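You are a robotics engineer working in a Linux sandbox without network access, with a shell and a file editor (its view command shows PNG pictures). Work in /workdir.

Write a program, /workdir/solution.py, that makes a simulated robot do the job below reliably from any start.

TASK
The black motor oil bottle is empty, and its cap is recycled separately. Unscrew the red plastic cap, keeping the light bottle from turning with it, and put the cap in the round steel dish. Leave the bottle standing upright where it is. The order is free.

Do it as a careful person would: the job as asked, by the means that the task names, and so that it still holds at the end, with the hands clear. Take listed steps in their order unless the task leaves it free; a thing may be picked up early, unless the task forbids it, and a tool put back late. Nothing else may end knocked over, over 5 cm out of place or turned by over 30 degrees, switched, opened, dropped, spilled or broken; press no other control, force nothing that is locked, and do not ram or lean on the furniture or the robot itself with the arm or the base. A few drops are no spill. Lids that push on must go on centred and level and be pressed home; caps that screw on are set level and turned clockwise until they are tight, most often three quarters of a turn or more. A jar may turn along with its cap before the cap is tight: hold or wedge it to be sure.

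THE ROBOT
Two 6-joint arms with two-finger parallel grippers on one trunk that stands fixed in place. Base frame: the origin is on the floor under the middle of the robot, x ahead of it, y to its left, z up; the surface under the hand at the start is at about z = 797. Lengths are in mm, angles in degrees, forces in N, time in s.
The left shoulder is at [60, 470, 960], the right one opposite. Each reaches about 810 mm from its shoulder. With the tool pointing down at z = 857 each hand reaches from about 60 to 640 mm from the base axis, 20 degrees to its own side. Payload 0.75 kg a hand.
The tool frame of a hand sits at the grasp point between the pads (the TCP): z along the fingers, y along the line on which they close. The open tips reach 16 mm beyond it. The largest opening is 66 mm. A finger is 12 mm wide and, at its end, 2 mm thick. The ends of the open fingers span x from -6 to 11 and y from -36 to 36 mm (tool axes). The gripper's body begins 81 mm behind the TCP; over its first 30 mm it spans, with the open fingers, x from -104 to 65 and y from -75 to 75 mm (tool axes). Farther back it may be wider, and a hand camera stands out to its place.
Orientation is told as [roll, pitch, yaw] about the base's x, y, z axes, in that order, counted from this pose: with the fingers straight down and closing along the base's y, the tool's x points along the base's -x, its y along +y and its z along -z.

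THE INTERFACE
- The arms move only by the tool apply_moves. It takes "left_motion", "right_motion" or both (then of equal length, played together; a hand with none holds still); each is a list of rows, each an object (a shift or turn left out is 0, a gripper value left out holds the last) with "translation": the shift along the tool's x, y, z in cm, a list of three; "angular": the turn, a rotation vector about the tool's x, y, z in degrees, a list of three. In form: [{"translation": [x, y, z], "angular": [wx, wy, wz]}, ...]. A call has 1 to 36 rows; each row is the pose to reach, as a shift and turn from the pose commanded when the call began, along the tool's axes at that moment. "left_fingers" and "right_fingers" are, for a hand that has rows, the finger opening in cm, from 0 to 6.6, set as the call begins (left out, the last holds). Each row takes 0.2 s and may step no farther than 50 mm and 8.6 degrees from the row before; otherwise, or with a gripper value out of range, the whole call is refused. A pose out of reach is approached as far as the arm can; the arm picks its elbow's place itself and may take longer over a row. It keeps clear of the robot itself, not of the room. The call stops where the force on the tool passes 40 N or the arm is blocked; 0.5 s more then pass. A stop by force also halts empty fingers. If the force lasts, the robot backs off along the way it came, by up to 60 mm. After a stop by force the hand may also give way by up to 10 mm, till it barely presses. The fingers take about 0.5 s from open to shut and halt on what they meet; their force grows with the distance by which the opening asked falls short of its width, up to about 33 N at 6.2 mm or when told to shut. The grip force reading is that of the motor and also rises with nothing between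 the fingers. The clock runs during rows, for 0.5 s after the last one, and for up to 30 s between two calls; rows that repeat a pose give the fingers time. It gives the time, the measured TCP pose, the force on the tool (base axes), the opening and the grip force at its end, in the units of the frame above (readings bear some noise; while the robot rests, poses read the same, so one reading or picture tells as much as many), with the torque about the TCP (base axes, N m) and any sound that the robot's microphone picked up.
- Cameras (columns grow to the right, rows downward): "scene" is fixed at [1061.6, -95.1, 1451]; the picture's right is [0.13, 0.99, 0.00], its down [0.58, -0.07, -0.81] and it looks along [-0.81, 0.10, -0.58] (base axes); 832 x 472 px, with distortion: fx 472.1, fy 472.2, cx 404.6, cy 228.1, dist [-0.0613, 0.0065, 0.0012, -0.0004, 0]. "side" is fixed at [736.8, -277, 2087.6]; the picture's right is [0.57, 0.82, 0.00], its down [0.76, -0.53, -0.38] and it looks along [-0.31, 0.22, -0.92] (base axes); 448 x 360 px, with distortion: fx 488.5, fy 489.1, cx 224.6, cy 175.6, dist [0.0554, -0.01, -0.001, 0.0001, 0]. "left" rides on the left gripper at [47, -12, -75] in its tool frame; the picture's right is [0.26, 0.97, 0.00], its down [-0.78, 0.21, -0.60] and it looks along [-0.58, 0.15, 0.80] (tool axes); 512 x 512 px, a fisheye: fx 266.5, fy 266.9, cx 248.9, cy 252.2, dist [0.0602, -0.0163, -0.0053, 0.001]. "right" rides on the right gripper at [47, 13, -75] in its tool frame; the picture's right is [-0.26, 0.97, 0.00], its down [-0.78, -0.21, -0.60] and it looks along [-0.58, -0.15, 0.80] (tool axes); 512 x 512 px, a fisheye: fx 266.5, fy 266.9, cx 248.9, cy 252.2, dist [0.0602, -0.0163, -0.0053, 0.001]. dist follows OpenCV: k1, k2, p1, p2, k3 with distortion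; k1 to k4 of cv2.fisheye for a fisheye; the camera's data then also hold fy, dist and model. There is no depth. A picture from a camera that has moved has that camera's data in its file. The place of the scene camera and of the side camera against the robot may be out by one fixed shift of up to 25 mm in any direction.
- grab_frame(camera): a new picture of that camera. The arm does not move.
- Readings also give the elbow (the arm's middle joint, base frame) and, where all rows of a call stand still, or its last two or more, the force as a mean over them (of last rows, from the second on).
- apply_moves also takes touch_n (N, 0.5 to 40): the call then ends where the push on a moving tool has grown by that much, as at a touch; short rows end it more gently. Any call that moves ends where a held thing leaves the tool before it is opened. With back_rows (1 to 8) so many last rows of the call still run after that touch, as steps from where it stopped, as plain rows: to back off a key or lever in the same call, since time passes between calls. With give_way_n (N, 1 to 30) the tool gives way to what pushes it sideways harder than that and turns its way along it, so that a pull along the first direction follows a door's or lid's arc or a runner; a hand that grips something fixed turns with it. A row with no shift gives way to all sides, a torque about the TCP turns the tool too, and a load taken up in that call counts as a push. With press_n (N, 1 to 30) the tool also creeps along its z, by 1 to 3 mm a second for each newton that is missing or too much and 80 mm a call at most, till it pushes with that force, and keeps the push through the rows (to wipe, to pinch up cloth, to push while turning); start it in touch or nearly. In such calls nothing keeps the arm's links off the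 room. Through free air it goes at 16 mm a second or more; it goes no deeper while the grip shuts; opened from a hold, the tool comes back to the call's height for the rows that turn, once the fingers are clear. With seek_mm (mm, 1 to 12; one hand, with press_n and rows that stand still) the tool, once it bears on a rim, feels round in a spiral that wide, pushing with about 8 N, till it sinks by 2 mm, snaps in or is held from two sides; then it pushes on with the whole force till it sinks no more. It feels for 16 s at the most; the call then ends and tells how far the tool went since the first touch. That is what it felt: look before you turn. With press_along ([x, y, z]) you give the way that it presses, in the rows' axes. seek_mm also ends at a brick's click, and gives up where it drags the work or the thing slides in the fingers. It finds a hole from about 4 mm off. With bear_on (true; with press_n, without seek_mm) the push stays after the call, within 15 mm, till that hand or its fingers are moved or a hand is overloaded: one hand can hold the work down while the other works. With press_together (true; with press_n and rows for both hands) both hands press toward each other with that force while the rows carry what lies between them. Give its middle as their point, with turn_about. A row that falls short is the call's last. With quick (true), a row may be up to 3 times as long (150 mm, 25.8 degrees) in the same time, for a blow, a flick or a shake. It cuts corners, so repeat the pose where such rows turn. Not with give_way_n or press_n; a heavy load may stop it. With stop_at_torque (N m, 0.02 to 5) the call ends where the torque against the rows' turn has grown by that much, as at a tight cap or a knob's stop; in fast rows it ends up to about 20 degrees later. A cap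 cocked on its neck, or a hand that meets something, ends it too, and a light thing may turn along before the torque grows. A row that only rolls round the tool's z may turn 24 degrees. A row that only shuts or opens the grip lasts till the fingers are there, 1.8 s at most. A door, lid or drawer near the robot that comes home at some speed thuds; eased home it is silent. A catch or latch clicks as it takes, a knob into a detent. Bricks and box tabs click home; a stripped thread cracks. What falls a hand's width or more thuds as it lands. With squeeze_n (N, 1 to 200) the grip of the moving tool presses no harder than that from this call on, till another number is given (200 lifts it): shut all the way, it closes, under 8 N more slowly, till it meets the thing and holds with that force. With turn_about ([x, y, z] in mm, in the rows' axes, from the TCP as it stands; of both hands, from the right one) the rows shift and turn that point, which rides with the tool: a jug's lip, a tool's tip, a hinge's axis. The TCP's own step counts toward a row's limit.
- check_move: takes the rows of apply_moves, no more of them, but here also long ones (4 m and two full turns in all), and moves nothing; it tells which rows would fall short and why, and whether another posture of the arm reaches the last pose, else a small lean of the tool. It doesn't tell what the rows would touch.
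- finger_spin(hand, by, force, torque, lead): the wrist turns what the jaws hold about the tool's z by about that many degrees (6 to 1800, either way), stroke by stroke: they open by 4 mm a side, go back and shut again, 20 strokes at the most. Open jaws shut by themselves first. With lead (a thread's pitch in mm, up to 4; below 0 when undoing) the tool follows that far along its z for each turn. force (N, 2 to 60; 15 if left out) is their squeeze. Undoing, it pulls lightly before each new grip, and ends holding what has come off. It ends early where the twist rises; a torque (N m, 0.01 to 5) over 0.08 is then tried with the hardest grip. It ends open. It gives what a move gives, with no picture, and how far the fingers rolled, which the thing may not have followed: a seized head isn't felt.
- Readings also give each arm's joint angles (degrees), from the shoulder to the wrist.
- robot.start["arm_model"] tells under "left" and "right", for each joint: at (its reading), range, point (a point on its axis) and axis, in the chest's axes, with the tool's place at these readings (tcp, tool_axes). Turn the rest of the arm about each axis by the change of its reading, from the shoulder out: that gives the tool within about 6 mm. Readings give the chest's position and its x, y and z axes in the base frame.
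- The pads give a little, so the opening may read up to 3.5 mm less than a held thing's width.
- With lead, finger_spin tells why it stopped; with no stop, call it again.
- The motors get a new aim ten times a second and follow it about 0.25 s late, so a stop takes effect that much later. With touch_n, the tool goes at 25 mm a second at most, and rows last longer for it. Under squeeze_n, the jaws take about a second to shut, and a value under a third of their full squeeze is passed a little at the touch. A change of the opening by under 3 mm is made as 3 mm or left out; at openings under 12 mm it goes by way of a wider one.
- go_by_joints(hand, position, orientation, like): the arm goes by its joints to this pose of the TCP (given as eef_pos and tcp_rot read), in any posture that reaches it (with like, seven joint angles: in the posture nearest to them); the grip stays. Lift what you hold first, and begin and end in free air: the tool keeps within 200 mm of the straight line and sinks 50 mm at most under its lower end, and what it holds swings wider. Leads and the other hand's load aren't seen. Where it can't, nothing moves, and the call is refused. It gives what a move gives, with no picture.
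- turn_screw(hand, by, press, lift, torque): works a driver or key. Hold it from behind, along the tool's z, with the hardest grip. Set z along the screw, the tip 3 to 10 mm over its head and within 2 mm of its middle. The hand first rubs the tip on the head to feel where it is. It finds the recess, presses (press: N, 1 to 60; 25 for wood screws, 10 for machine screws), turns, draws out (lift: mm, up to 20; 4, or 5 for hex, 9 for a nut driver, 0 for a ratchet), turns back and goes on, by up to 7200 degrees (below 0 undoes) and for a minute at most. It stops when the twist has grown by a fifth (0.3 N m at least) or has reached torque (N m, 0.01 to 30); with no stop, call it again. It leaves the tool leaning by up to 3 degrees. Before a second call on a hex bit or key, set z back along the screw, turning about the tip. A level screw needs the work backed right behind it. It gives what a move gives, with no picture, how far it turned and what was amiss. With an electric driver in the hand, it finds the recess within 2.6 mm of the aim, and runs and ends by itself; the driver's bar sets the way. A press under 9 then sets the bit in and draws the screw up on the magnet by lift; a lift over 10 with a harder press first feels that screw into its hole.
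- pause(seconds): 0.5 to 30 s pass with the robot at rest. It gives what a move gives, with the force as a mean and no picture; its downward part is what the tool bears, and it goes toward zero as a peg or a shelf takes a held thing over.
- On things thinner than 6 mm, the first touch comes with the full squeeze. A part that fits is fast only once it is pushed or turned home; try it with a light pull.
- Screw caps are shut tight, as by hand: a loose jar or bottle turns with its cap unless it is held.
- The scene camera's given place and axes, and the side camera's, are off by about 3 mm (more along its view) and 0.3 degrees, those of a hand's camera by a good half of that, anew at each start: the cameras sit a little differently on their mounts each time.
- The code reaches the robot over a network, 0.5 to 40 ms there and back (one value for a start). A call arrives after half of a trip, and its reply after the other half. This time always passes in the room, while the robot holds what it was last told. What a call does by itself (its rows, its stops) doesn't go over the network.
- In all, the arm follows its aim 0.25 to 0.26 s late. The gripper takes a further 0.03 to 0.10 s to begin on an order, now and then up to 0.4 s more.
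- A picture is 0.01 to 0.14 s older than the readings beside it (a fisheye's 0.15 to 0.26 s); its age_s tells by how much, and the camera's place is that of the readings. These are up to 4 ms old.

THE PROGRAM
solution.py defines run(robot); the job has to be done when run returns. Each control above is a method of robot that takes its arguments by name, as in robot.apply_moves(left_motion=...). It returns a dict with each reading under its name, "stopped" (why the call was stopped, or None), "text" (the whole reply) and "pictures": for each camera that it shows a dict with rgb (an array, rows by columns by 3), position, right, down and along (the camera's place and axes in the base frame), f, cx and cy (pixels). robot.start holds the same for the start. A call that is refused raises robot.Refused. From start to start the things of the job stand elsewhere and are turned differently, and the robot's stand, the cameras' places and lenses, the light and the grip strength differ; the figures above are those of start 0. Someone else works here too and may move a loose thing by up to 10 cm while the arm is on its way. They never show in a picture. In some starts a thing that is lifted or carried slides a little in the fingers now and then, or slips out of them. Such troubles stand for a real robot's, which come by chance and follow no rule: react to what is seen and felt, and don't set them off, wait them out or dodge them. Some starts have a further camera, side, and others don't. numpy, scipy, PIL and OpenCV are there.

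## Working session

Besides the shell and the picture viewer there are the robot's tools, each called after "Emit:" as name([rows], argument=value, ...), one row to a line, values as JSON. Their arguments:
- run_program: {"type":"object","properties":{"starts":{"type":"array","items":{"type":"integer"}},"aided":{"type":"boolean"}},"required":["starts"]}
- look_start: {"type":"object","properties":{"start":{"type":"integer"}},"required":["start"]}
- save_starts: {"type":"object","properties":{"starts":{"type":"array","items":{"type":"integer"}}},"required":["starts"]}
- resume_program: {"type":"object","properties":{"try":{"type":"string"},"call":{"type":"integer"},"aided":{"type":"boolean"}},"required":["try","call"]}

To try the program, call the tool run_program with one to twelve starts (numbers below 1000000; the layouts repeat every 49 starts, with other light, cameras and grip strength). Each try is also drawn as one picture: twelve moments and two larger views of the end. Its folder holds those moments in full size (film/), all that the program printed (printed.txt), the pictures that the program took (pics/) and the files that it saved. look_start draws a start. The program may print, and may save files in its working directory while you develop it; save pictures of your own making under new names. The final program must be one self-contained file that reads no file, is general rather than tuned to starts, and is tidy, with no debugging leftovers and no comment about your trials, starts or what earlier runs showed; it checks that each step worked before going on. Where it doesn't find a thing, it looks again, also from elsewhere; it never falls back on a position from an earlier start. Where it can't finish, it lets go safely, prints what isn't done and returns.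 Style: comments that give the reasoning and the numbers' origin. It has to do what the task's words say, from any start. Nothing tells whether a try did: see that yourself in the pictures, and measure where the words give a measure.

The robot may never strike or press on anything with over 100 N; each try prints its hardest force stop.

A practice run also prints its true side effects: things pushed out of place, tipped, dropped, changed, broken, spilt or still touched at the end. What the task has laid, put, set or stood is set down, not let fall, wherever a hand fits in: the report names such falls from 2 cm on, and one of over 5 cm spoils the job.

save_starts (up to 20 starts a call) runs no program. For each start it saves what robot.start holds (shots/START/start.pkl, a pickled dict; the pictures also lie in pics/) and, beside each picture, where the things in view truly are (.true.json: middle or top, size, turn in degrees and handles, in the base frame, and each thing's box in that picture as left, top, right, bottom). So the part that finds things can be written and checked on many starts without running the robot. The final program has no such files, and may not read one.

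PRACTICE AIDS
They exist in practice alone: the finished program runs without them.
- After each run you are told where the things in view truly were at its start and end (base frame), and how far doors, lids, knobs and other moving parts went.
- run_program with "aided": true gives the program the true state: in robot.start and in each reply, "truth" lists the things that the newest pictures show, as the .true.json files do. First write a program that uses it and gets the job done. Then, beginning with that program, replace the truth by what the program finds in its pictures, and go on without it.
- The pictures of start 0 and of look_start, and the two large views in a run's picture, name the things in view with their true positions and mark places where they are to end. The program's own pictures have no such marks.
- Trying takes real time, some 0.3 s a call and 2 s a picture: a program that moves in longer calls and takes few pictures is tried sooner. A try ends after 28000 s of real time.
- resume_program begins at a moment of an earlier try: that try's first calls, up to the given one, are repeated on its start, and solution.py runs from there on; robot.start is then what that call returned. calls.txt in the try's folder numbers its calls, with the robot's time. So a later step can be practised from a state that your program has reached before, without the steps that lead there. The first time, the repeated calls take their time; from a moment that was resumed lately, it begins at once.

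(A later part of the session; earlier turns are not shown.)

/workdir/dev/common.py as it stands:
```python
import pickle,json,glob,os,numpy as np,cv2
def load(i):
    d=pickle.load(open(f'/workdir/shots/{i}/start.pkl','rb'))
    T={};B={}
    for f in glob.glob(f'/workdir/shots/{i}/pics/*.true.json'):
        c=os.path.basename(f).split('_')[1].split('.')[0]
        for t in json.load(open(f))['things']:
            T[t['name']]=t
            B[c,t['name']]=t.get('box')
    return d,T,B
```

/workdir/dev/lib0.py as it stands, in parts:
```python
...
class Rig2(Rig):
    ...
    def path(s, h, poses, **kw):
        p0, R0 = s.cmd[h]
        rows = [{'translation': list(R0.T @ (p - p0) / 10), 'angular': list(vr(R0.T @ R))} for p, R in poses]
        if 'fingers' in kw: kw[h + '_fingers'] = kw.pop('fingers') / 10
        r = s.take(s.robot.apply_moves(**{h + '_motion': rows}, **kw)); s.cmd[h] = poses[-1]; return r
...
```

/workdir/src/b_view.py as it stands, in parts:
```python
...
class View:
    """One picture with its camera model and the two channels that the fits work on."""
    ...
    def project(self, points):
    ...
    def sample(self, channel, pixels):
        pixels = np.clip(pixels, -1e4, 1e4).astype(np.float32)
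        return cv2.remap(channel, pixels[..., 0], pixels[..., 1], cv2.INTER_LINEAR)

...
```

View /workdir/start0/pics/000_scene.png

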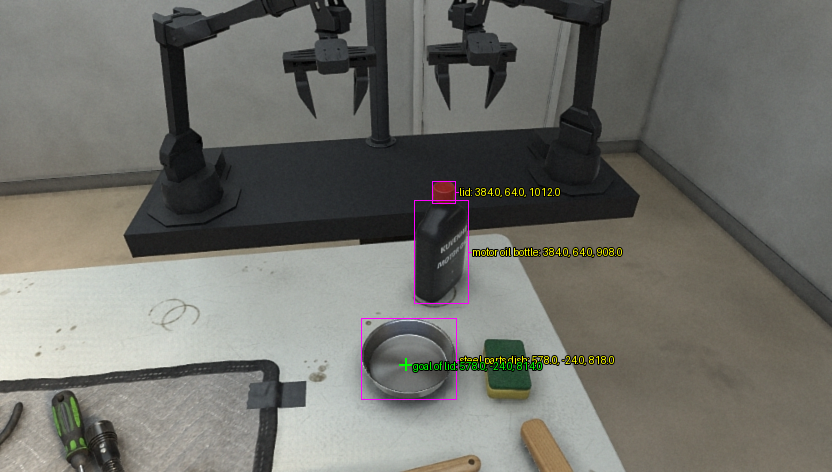

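```bash
cd /workdir; python -c "
import pickle
for r in ['003_start0','006_start0','007_start0','008_start3','008_start28']:
    L=pickle.load(open('runs/%s/log.pkl'%r,'rb'))
    print(r,[(i,t,c) for i,(t,c,_,_) in enumerate(L)])
"; cat dev/e6.py; cat dev/fing.py; cat dev/fitfr4.py; cat dev/summ.py
```

```text
003_start0 [(0, 'high', 'left'), (1, 'pre', 'left'), (2, 'pre', 'left'), (3, 'pre', 'left'), (4, 'near', 'left'), (5, 'near', 'scene'), (6, 'near', 'side'), (7, 'cap', 'right'), (8, 'cap', 'left'), (9, 'cap', 'scene'), (10, 'cap', 'right'), (11, 'cap', 'left'), (12, 'cap', 'scene'), (13, 'cap', 'right'), (14, 'cap', 'left'), (15, 'cap', 'scene')]
006_start0 [(0, 'pre', 'left'), (1, 'near', 'left'), (2, 'in', 'left'), (3, 'shut', 'left'), (4, 'pre', 'right'), (5, 'in', 'right'), (6, 'in', 'left'), (7, 'turned', 'right'), (8, 'turned', 'left'), (9, 'turned', 'right'), (10, 'turned', 'left'), (11, 'turned', 'right'), (12, 'turned', 'left'), (13, 'turned', 'right'), (14, 'turned', 'left'), (15, 'turned', 'right'), (16, 'turned', 'left'), (17, 'turned', 'right'), (18, 'turned', 'left'), (19, 'turned', 'right'), (20, 'turned', 'left'), (21, 'turned', 'right'), (22, 'turned', 'left'), (23, 'turned', 'right'), (24, 'turned', 'left'), (25, 'turned', 'right'), (26, 'turned', 'left'), (27, 'turned', 'right'), (28, 'turned', 'left'), (29, 'turned', 'right'), (30, 'turned', 'left')]
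007_start0 [(0, 'pulled', 'right'), (1, 'pulled', 'right'), (2, 'off', 'right'), (3, 'off', 'left')]
008_start3 [(0, '25 -50', 'left'), (1, '25 -25', 'left'), (2, '25 0', 'left'), (3, '25 25', 'left'), (4, '25 50', 'left'), (5, '50 -50', 'left'), (6, '50 -25', 'left'), (7, '50 0', 'left'), (8, '50 25', 'left'), (9, '50 50', 'left'), (10, '75 -50', 'left'), (11, '75 -25', 'left'), (12, '75 0', 'left'), (13, '75 25', 'left'), (14, '75 50', 'left'), (15, '25 -25', 'right'), (16, '25 0', 'right'), (17, '25 25', 'right'), (18, '50 -50', 'right'), (19, '50 -25', 'right'), (20, '50 0', 'right'), (21, '50 25', 'right'), (22, '50 50', 'right'), (23, '75 -50', 'right'), (24, '75 -25', 'right'), (25, '75 0', 'right'), (26, '75 25', 'right'), (27, '75 50', 'right')]
008_start28 [(0, '25 -25', 'left'), (1, '25 0', 'left'), (2, '25 25', 'left'), (3, '50 -50', 'left'), (4, '50 -25', 'left'), (5, '50 0', 'left'), (6, '50 25', 'left'), (7, '50 50', 'left'), (8, '75 -50', 'left'), (9, '75 -25', 'left'), (10, '75 0', 'left'), (11, '75 25', 'left'), (12, '75 50', 'left'), (13, '25 -25', 'right'), (14, '25 0', 'right'), (15, '25 25', 'right'), (16, '50 -50', 'right'), (17, '50 -25', 'right'), (18, '50 0', 'right'), (19, '50 25', 'right'), (20, '50 50', 'right'), (21, '75 -50', 'right'), (22, '75 -25', 'right'), (23, '75 0', 'right'), (24, '75 25', 'right'), (25, '75 50', 'right')]
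def run(robot):
    g = Rig3(robot)
    T = {t['name']: t for t in robot.start['truth']}
    c = np.array(T['lid']['centre'])
    for h in ('left', 'right'):
        v = c - SH[h]; a0 = np.degrees(np.arctan2(v[1], v[0])); home = g.pose(h); qh = g.q(h)
        if h == 'left':
            g.jump('right', np.array([300, -350, 1130.]), aim(20, 0), ik('right', np.array([300, -350, 1130.]), aim(20, 0)))
        for lean, z, d in ((0, 1012, 80), (25, 1000, 90), (50, 980, 110), (75, 930, 130)):
            for da in (-50, -25, 0, 25, 50):
                R = aim(a0 + da, lean); p = np.array([c[0], c[1], z]) - d * R[:, 2]
                q = ik(h, p, R, lean > 60)
                if q is None or q[3] < 45 or q[3] > 168 or np.abs(q[4:]).max() > 170 or q[5] > 122: continue
                try:
                    if da == -50 or lean == 75 and da == -25:
                        pu = p - 50 * R[:, 2] * [1, 1, 0]
                        if lean == 75: g.jump(h, pu, R, q)
                    g.jump(h, p, R, q)
                except robot.Refused as e: print(e); continue
                g.take(robot.pause(seconds=.5)); g.snap([h], '%d %d' % (lean, da))
        p, R = g.pose(h); g.shift(h, -50 * R[:, 2] + [0, 0, 120])
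        p = np.array([300, 350 if h == 'left' else -350, 1130.]); R = aim(-20 if h == 'left' else 20, 0); g.jump(h, p, R, ik(h, p, R))
    g.save()
import sys; sys.path.insert(0,'dev')
from common import *
exec(open('src/a_head.py').read()+open('src/b_view.py').read())
np.set_printoptions(precision=1,suppress=True,linewidth=200)
o=[]
for h in ('left','right'):
    G=[]; offs=[]
    for i in range(36):
        d,T,B=load(i); v=View(d['pictures'][h]); R=Rotation.from_euler('xyz',d[h+'_tcp_rot'],degrees=True).as_matrix()@TOOL_DOWN; p=np.array(d[h+'_eef_pos'])
        offs.append((v.eye-p)@R); G.append(np.clip((v.grey-60)/50,0,1).astype(np.float32))
    print(h,'reported cam',np.mean(offs,0),np.std(offs,0))
    M=np.median(G,0).astype(np.float32)
    for tip in ([(160,190),(332,228)] if h=='left' else [(166,230),(343,192)]):
        S=[]
        for g in G:
            t=M[tip[1]-25:tip[1]+25,tip[0]-25:tip[0]+25]; r=cv2.matchTemplate(g[tip[1]-45:tip[1]+45,tip[0]-45:tip[0]+45],t,cv2.TM_SQDIFF_NORMED)
            mn,_,loc,_=cv2.minMaxLoc(r)
            if mn<.06: S.append(np.array(loc)-20)
        print(tip,len(S),np.std(S,0),np.abs(S).max(0))
    im=cv2.cvtColor((np.mean([View(load(i)[0]['pictures'][h]).grey for i in range(36)],0)).astype(np.uint8),cv2.COLOR_GRAY2BGR)
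    for s in (-1,1):
        prof=[(16,-6,6,3),(-10,-9,11,9),(-35,-15,15,22),(-62,-22,22,45)]
        P=np.array([(x,s*(33+y),z) for z,x0,x1,t in prof for x in (x0,x1) for y in (0,t)])
        U=v.project(p+P@R.T); cv2.polylines(im,[cv2.convexHull(U.astype(np.int32))],True,(0,255,0),1)
        for u in U[:4]: cv2.circle(im,tuple(u.astype(int).tolist()),2,(0,0,255),-1)
    o.append(im)
L=pickle.load(open('runs/008_start3/log.pkl','rb')); im=L[1][2]['pictures']['left']['rgb'][...,::-1]; o.append(cv2.resize(im[100:240,372:512],(512,512),interpolation=cv2.INTER_CUBIC))
r=[]
for i in (16,21,4,0,9,18):
    d,T,B=load(i); v=View(d['pictures']['scene']); b=B['scene','lid']; ray=v.ray([(b[0]+b[2])/2,(b[1]+b[3])/2]); 
    b=B['scene','steel parts dish']; c=((b[0]+b[2])/2,(b[1]+b[3])/2); im=cv2.resize(cv2.getRectSubPix(np.ascontiguousarray(d['pictures']['scene']['rgb'][...,::-1]),(128,128),c),(256,256),interpolation=cv2.INTER_CUBIC); r.append(im)
cv2.imwrite('dev/v.png',np.vstack([np.hstack(o),np.hstack(r)]))
import sys; sys.path.insert(0,'dev')
from common import *; from lib0 import *
np.set_printoptions(precision=3)
for f in sorted(glob.glob('runs/005_*/fr.pkl')):
    D=pickle.load(open(f,'rb'))
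    bad={i//6 for i,d in enumerate(D) if d[6]}
    D=[d for i,d in enumerate(D) if i//6 not in bad and np.abs(d[2]-d[3]).max()<5]
    for h in ('left','right'):
        rows=[]
        for d in D:
            if d[0]!=h: continue
            p,R=d[4]; q=ik(h,p,R); s=-1 if h=='left' else 1
            A=rv([0,0,s*q[0]]); el=SH[h]+305.9*(A@rv([0,q[1]+11.31,0]))[:,2]
            F=np.array(d[5]); t2=np.cross(p-SH[h],F)@A[:,1]/1000; t4=np.cross(p-el,F)@A[:,1]/1000
            up=np.sin(np.radians(q[1]+11.31)); fo=np.sin(np.radians(q[1]+q[3])); L=(305.9*up+210*fo+60*R[:,2]@A[:,0])/400
            rows.append([*(d[2]-q)[[1,3]],t2,t4,L,fo])
        r=np.array(rows); one=r[:,0]*0+1
        for y,X in ((r[:,0],np.c_[r[:,2],r[:,4],one]),(r[:,1],np.c_[r[:,3],r[:,5],one])):
            c=np.linalg.lstsq(X,y,rcond=None)[0]; print(h,c,'res %.2f'%(y-X@c).std(),end=' | ')
        print()
import pickle,json,glob,os,numpy as np,cv2
ids=sorted(int(os.path.basename(p)) for p in glob.glob('shots/*'))
ims=[]
for i in ids:
    d=pickle.load(open(f'shots/{i}/start.pkl','rb'))
    T={}
    for f in glob.glob(f'shots/{i}/pics/*.true.json'):
        for t in json.load(open(f))['things']: T[t['name']]=t
    s=f"{i:2d} "
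    for n,t in T.items(): s+=f"| {n[:6]} {t.get('centre')} {t.get('size')} y{t.get('yaw')} {t.get('foot_top_z')}"
    s=s.replace('.0','')
    print(s, 'side' in d['pictures'], d['pictures']['scene']['position'], d['pictures']['scene']['rgb'].shape, d['pictures']['scene']['f'],d['left_eef_pos'],d['right_eef_pos'],d['chest position'])
    im=d['pictures']['scene']['rgb'][...,::-1].copy()
    im=cv2.resize(im,(640,363))
    cv2.putText(im,str(i),(5,25),0,0.9,(0,255,255),2)
    ims.append(im)
for k in range(0,len(ims),12):
    a=ims[k:k+12]
    while len(a)<12:a.append(a[0]*0)
    cv2.imwrite(f'dev/m{k//12}.png',np.vstack([np.hstack(a[r*3:r*3+3]) for r in range(4)]))
```

```bash
cd /workdir; python - <<'E'
import sys; sys.path.insert(0,'dev')
from common import *
np.set_printoptions(precision=0,suppress=True,linewidth=200)
for i in range(36):
    d,T,B=load(i)
    b=T['motor oil bottle']; c=np.array(T['lid']['centre']); s=np.array(T['steel parts dish']['centre'])
    L=np.array([60,470.]);R=np.array([60,-470.])
    al=np.degrees(np.arctan2(*(c[:2]-L)[::-1])); ar=np.degrees(np.arctan2(*(c[:2]-R)[::-1]))
    print(i,c[:2],'yaw %4.0f'%b['yaw'],'dL %3.0f dR %3.0f'%(np.linalg.norm(c[:2]-L),np.linalg.norm(c[:2]-R)),'offL %4.0f offR %4.0f'%((b['yaw']-al+90)%180-90,(b['yaw']-ar+90)%180-90),'dish',s[:2],'dL %3.0f dR %3.0f'%(np.linalg.norm(s[:2]-L),np.linalg.norm(s[:2]-R)),'gap %3.0f'%np.linalg.norm(s[:2]-c[:2]), list(T)[3:], np.array(d['pictures']['scene']['position']))
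print(d['arm_model']['left'])
E
```

```text
0 [384.  64.] yaw  136 dL 519 dR 625 offL    7 offR   77 dish [578. -24.] dL 716 dR 684 gap 213 [] [1062.  -95. 1451.]
1 [358. 149.] yaw  -73 dL 438 dR 687 offL  -26 offR   43 dish [601. -95.] dL 782 dR 658 gap 344 ['sponge'] [ 868. -349. 1644.]
2 [413.  87.] yaw -175 dL 521 dR 659 offL   52 offR  -53 dish [598. -66.] dL 759 dR 673 gap 240 [] [ 995. -185. 1556.]
3 [363.  43.] yaw -174 dL 524 dR 596 offL   61 offR  -53 dish [576. -47.] dL 730 dR 667 gap 231 [] [ 888. -239. 1630.]
4 [376.  97.] yaw   70 dL 489 dR 649 offL  -60 offR    9 dish [646. -95.] dL 814 dR 696 gap 331 [] [ 682.  495. 1671.]
5 [283.  77.] yaw  -62 dL 452 dR 591 offL   -2 offR   50 dish [569. -44.] dL 723 dR 664 gap 311 [] [ 892.  151. 1651.]
6 [270. 195.] yaw  -82 dL 346 dR 697 offL  -29 offR   26 dish [ 554. -156.] dL 797 dR 585 gap 452 [] [-108.  228. 1684.]
7 [441.  56.] yaw  105 dL 563 dR 649 offL  -28 offR   51 dish [ 599. -105.] dL 788 dR 651 gap 226 [] [ 888. -330. 1638.]
8 [496. 124.] yaw  -47 dL 557 dR 737 offL   -9 offR   79 dish [ 683. -101.] dL 845 dR 724 gap 293 [] [1073.  -82. 1610.]
9 [330.  78.] yaw  -49 dL 476 dR 611 offL    6 offR   67 dish [ 590. -154.] dL 819 dR 617 gap 348 ['sponge'] [1134. -520. 1858.]
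10 [419. 116.] yaw   37 dL 504 dR 687 offL   82 offR  -22 dish [ 663. -133.] dL 853 dR 691 gap 349 [] [1032.  -82. 1667.]
11 [532. 203.] yaw  -87 dL 542 dR 822 offL  -58 offR   38 dish [ 607. -112.] dL 799 dR 654 gap 324 [] [ 745.  412. 1695.]
12 [474.  51.] yaw  138 dL 589 dR 665 offL    3 offR   86 dish [ 656. -195.] dL 893 dR 656 gap 306 [] [ 896. -381. 1683.]
13 [281.  69.] yaw -155 dL 458 dR 583 offL   86 offR  -43 dish [637.  20.] dL 732 dR 757 gap 359 [] [ 881.  354. 1664.]
14 [452.  -9.] yaw    0 dL 619 dR 605 offL   51 offR  -50 dish [ 639. -125.] dL 830 dR 674 gap 220 [] [1099.  130. 1476.]
15 [456. 163.] yaw   20 dL 501 dR 747 offL   58 offR  -38 dish [593. -94.] dL 776 dR 652 gap 291 [] [ 666. -423. 1690.]
16 [438.  70.] yaw  -14 dL 550 dR 659 offL   33 offR  -69 dish [ 585. -164.] dL 823 dR 608 gap 276 [] [ 536.  588. 1475.]
17 [511.  73.] yaw   50 dL 601 dR 706 offL  -89 offR   -0 dish [ 643. -148.] dL 850 dR 666 gap 257 [] [ 698.  361. 1682.]
18 [427.  18.] yaw  -90 dL 582 dR 611 offL  -39 offR   37 dish [ 646. -218.] dL 904 dR 638 gap 322 [] [ 823. -434. 1704.]
19 [452.  66.] yaw -138 dL 563 dR 664 offL   88 offR  -12 dish [ 589. -111.] dL 786 dR 639 gap 224 [] [ 469.  622. 1458.]
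20 [385.  39.] yaw   51 dL 540 dR 604 offL  -76 offR   -6 dish [583.  -2.] dL 704 dR 702 gap 202 [] [ 791.  311. 1669.]
21 [423.  68.] yaw  -86 dL 542 dR 649 offL  -38 offR   38 dish [574.  23.] dL 681 dR 712 gap 158 [] [ 964.  485. 1412.]
22 [429.  72.] yaw    8 dL 543 dR 656 offL   55 offR  -48 dish [ 719. -158.] dL 910 dR 729 gap 370 [] [ 738.  593. 1501.]
23 [477. 188.] yaw -171 dL 503 dR 779 offL   43 offR  -49 dish [647. -69.] dL 797 dR 711 gap 308 [] [ 955. -454. 1452.]
24 [491. -30.] yaw  -19 dL 660 dR 616 offL   30 offR  -65 dish [ 657. -189.] dL 889 dR 660 gap 230 [] [ 922. -398. 1634.]
25 [330.  90.] yaw    0 dL 466 dR 622 offL   55 offR  -64 dish [596. -32.] dL 734 dR 692 gap 293 ['sponge'] [1022.   58. 1562.]
26 [338. -52.] yaw -158 dL 591 dR 502 offL   84 offR  -34 dish [ 675. -220.] dL 924 dR 664 gap 377 [] [ 965. -209. 1696.]
27 [482.  37.] yaw  146 dL 605 dR 660 offL   12 offR  -84 dish [ 631. -159.] dL 850 dR 650 gap 246 [] [ 910. -421. 1627.]
28 [405.  -1.] yaw -101 dL 584 dR 582 offL  -47 offR   25 dish [ 660. -146.] dL 860 dR 682 gap 293 [] [1082. -228. 1572.]
29 [443. -18.] yaw -152 dL 620 dR 592 offL   80 offR  -22 dish [ 691. -152.] dL 886 dR 707 gap 282 [] [1101.  237. 1485.]
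30 [453.  77.] yaw -125 dL 556 dR 674 offL  -80 offR    1 dish [ 683. -118.] dL 857 dR 716 gap 302 [] [1058.   70. 1630.]
31 [345. 123.] yaw  -68 dL 449 dR 658 offL  -17 offR   48 dish [ 620. -124.] dL 816 dR 658 gap 370 [] [ 712. -431. 1726.]
32 [464.  52.] yaw  130 dL 581 dR 660 offL   -4 offR   78 dish [ 716. -156.] dL 907 dR 727 gap 327 [] [1006. -332. 1658.]
33 [362.  -2.] yaw -125 dL 560 dR 557 offL  -68 offR   -2 dish [543. -71.] dL 725 dR 626 gap 194 [] [ 968.    0. 1571.]
34 [379.  30.] yaw -175 dL 543 dR 593 offL   59 offR  -52 dish [576. -55.] dL 736 dR 662 gap 215 [] [1048.  -34. 1508.]
35 [482.  60.] yaw    6 dL 588 dR 677 offL   50 offR  -45 dish [ 633. -154.] dL 847 dR 654 gap 262 [] [ 998.  262. 1530.]
{'at': [60.12, 17.19, 0.0, 53.93, 0.01, 109.55, 60.05], 'range': [[-175.0, 175.0], [-104.0, 70.0], [0.0, 0.0], [2.0, 178.0], [-175.0, 175.0], [-105.0, 126.0], [-175.0, 175.0]], 'point': [[60.0, 470.0, -48.0], [60.0, 470.0, 0.0], [60.0, 470.0, 0.0], [132.5, 343.8, 269.0], [226.8, 179.7, 333.7], [273.9, 97.7, 366.1], [273.3, 98.7, 261.4]], 'axis': [[0.0, 0.0, -1.0], [0.867, 0.4982, 0.0], [0.0, 0.0, 0.0], [0.867, 0.4982, 0.0], [-0.4714, 0.8204, -0.3237], [0.8671, 0.4982, -0.0001], [0.0059, -0.01, 0.9999]], 'slides': [False, False, False, False, False, False, False], 'tcp': [272.8, 99.7, 166.4], 'tool_axes': [[-1.0, 0.0004, 0.0051], [0.0004, 1.0, 0.01], [-0.0051, 0.01, -0.9999]]}
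```

View /workdir/dev/m0.png

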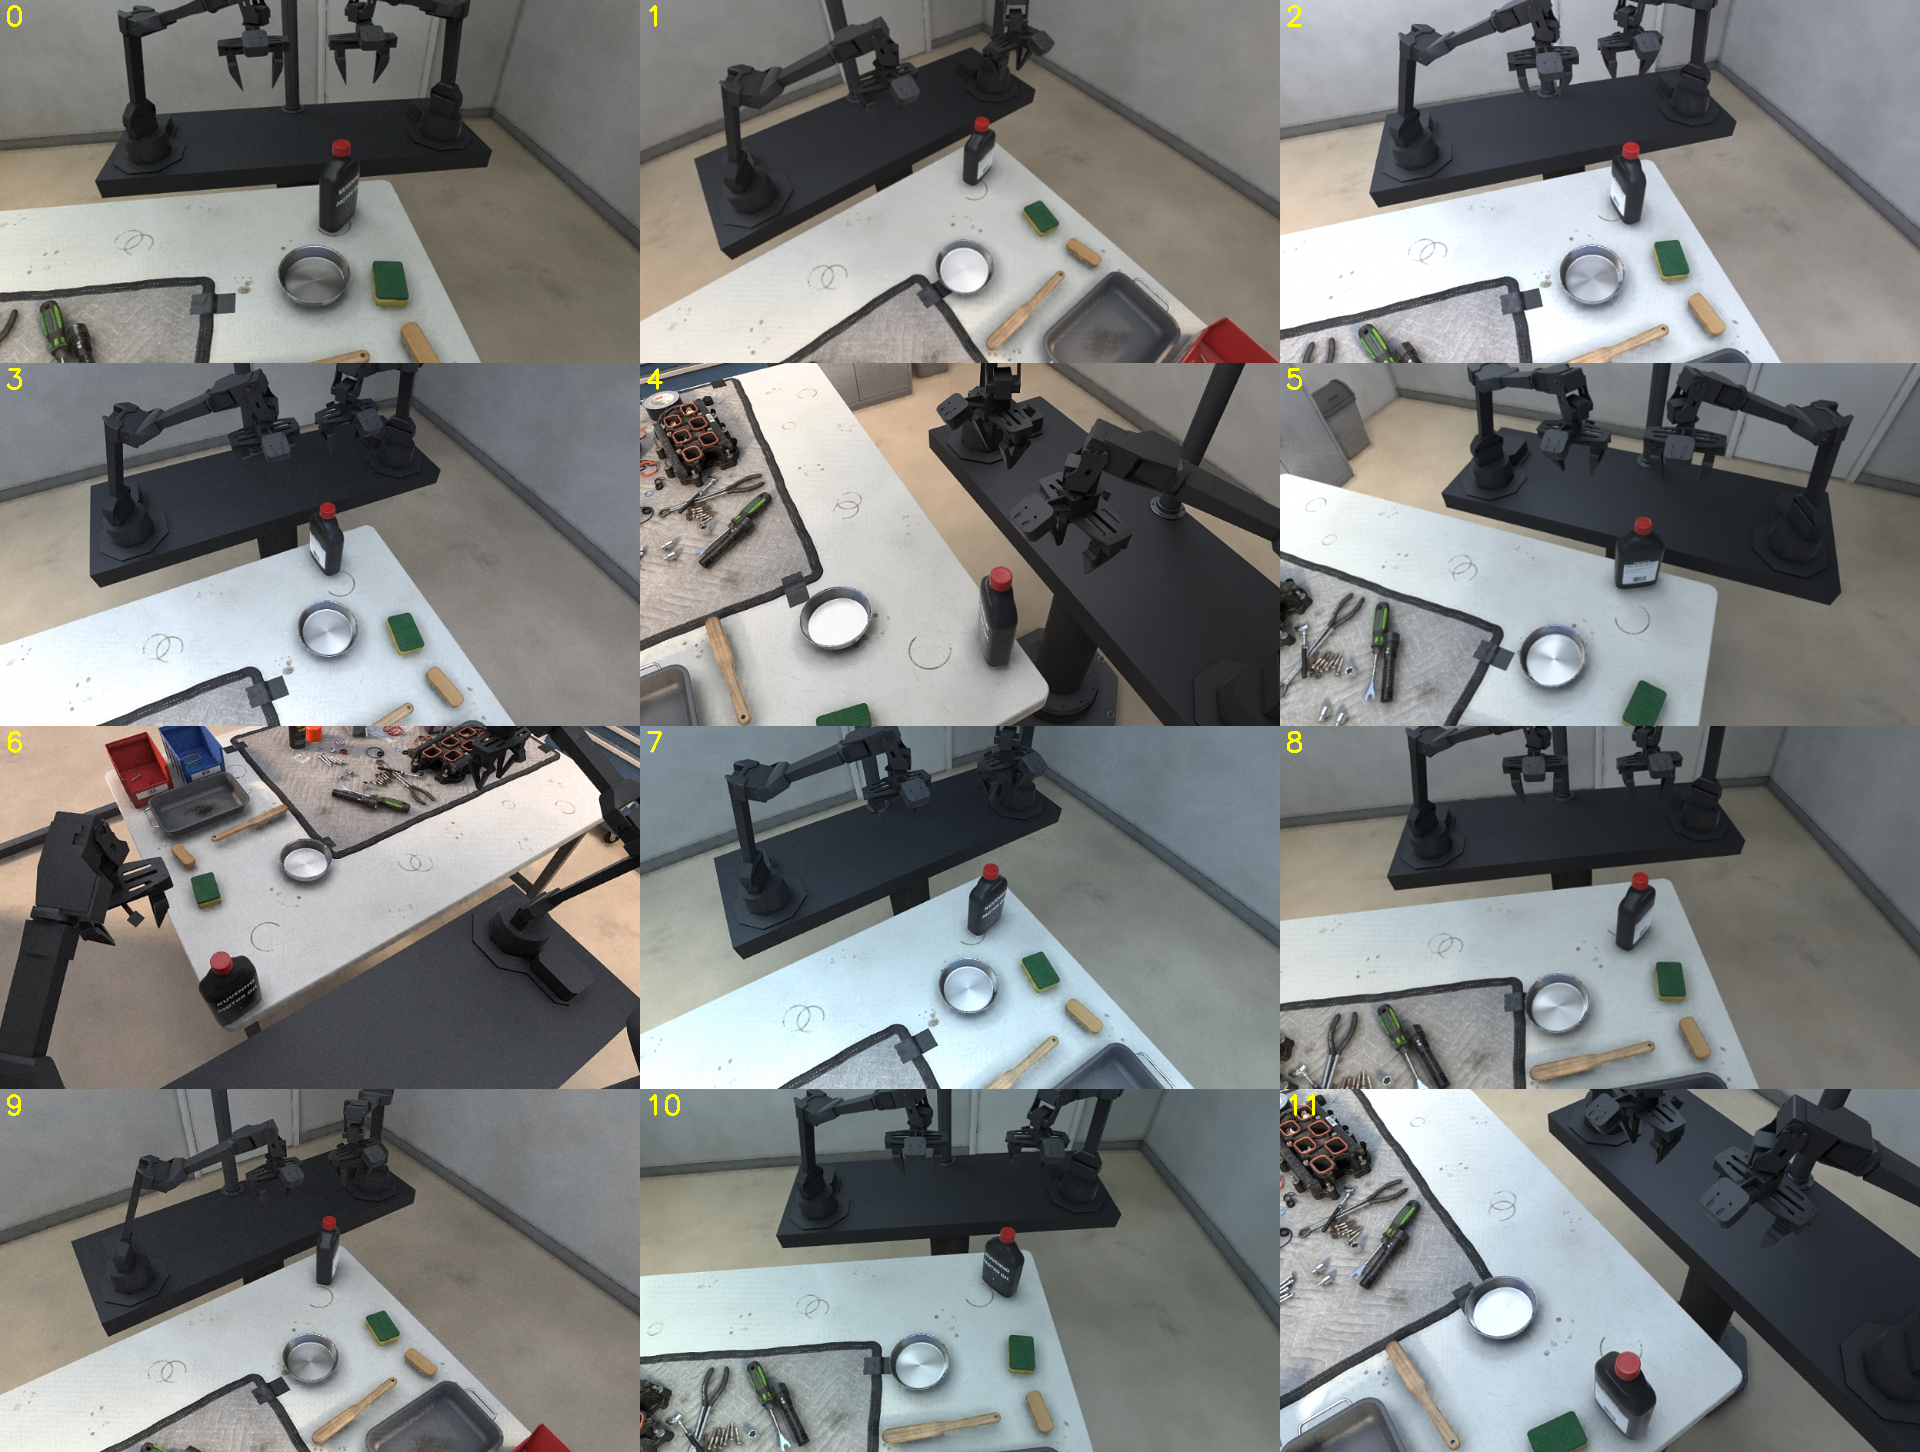

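```bash
cd /workdir; python - <<'E'
import sys; sys.path.insert(0,'dev')
from common import *
exec(open('src/a_head.py').read()+open('src/b_view.py').read())
o=[]
for i in (0,2,5,8,12,16,20,21):
    d,T,B=load(i); c=np.array(T['steel parts dish']['centre'])
    row=[]
    for cam in ('scene','side','right','left'):
        v=View(d['pictures'][cam]); g=np.arange(-130,130,1.3)
        X,Y=np.meshgrid(g,g); P=np.stack([c[0]-Y,c[1]-X,839+0*X],-1)
        im=v.sample(np.ascontiguousarray(d['pictures'][cam]['rgb'][...,::-1]),v.project(P))
        cv2.circle(im,(100,100),int(74/1.3),(0,255,0),1)
        row.append(im)
    o.append(np.vstack(row))
cv2.imwrite('dev/v.png',np.hstack(o))
E
```

```text
(no output)
```

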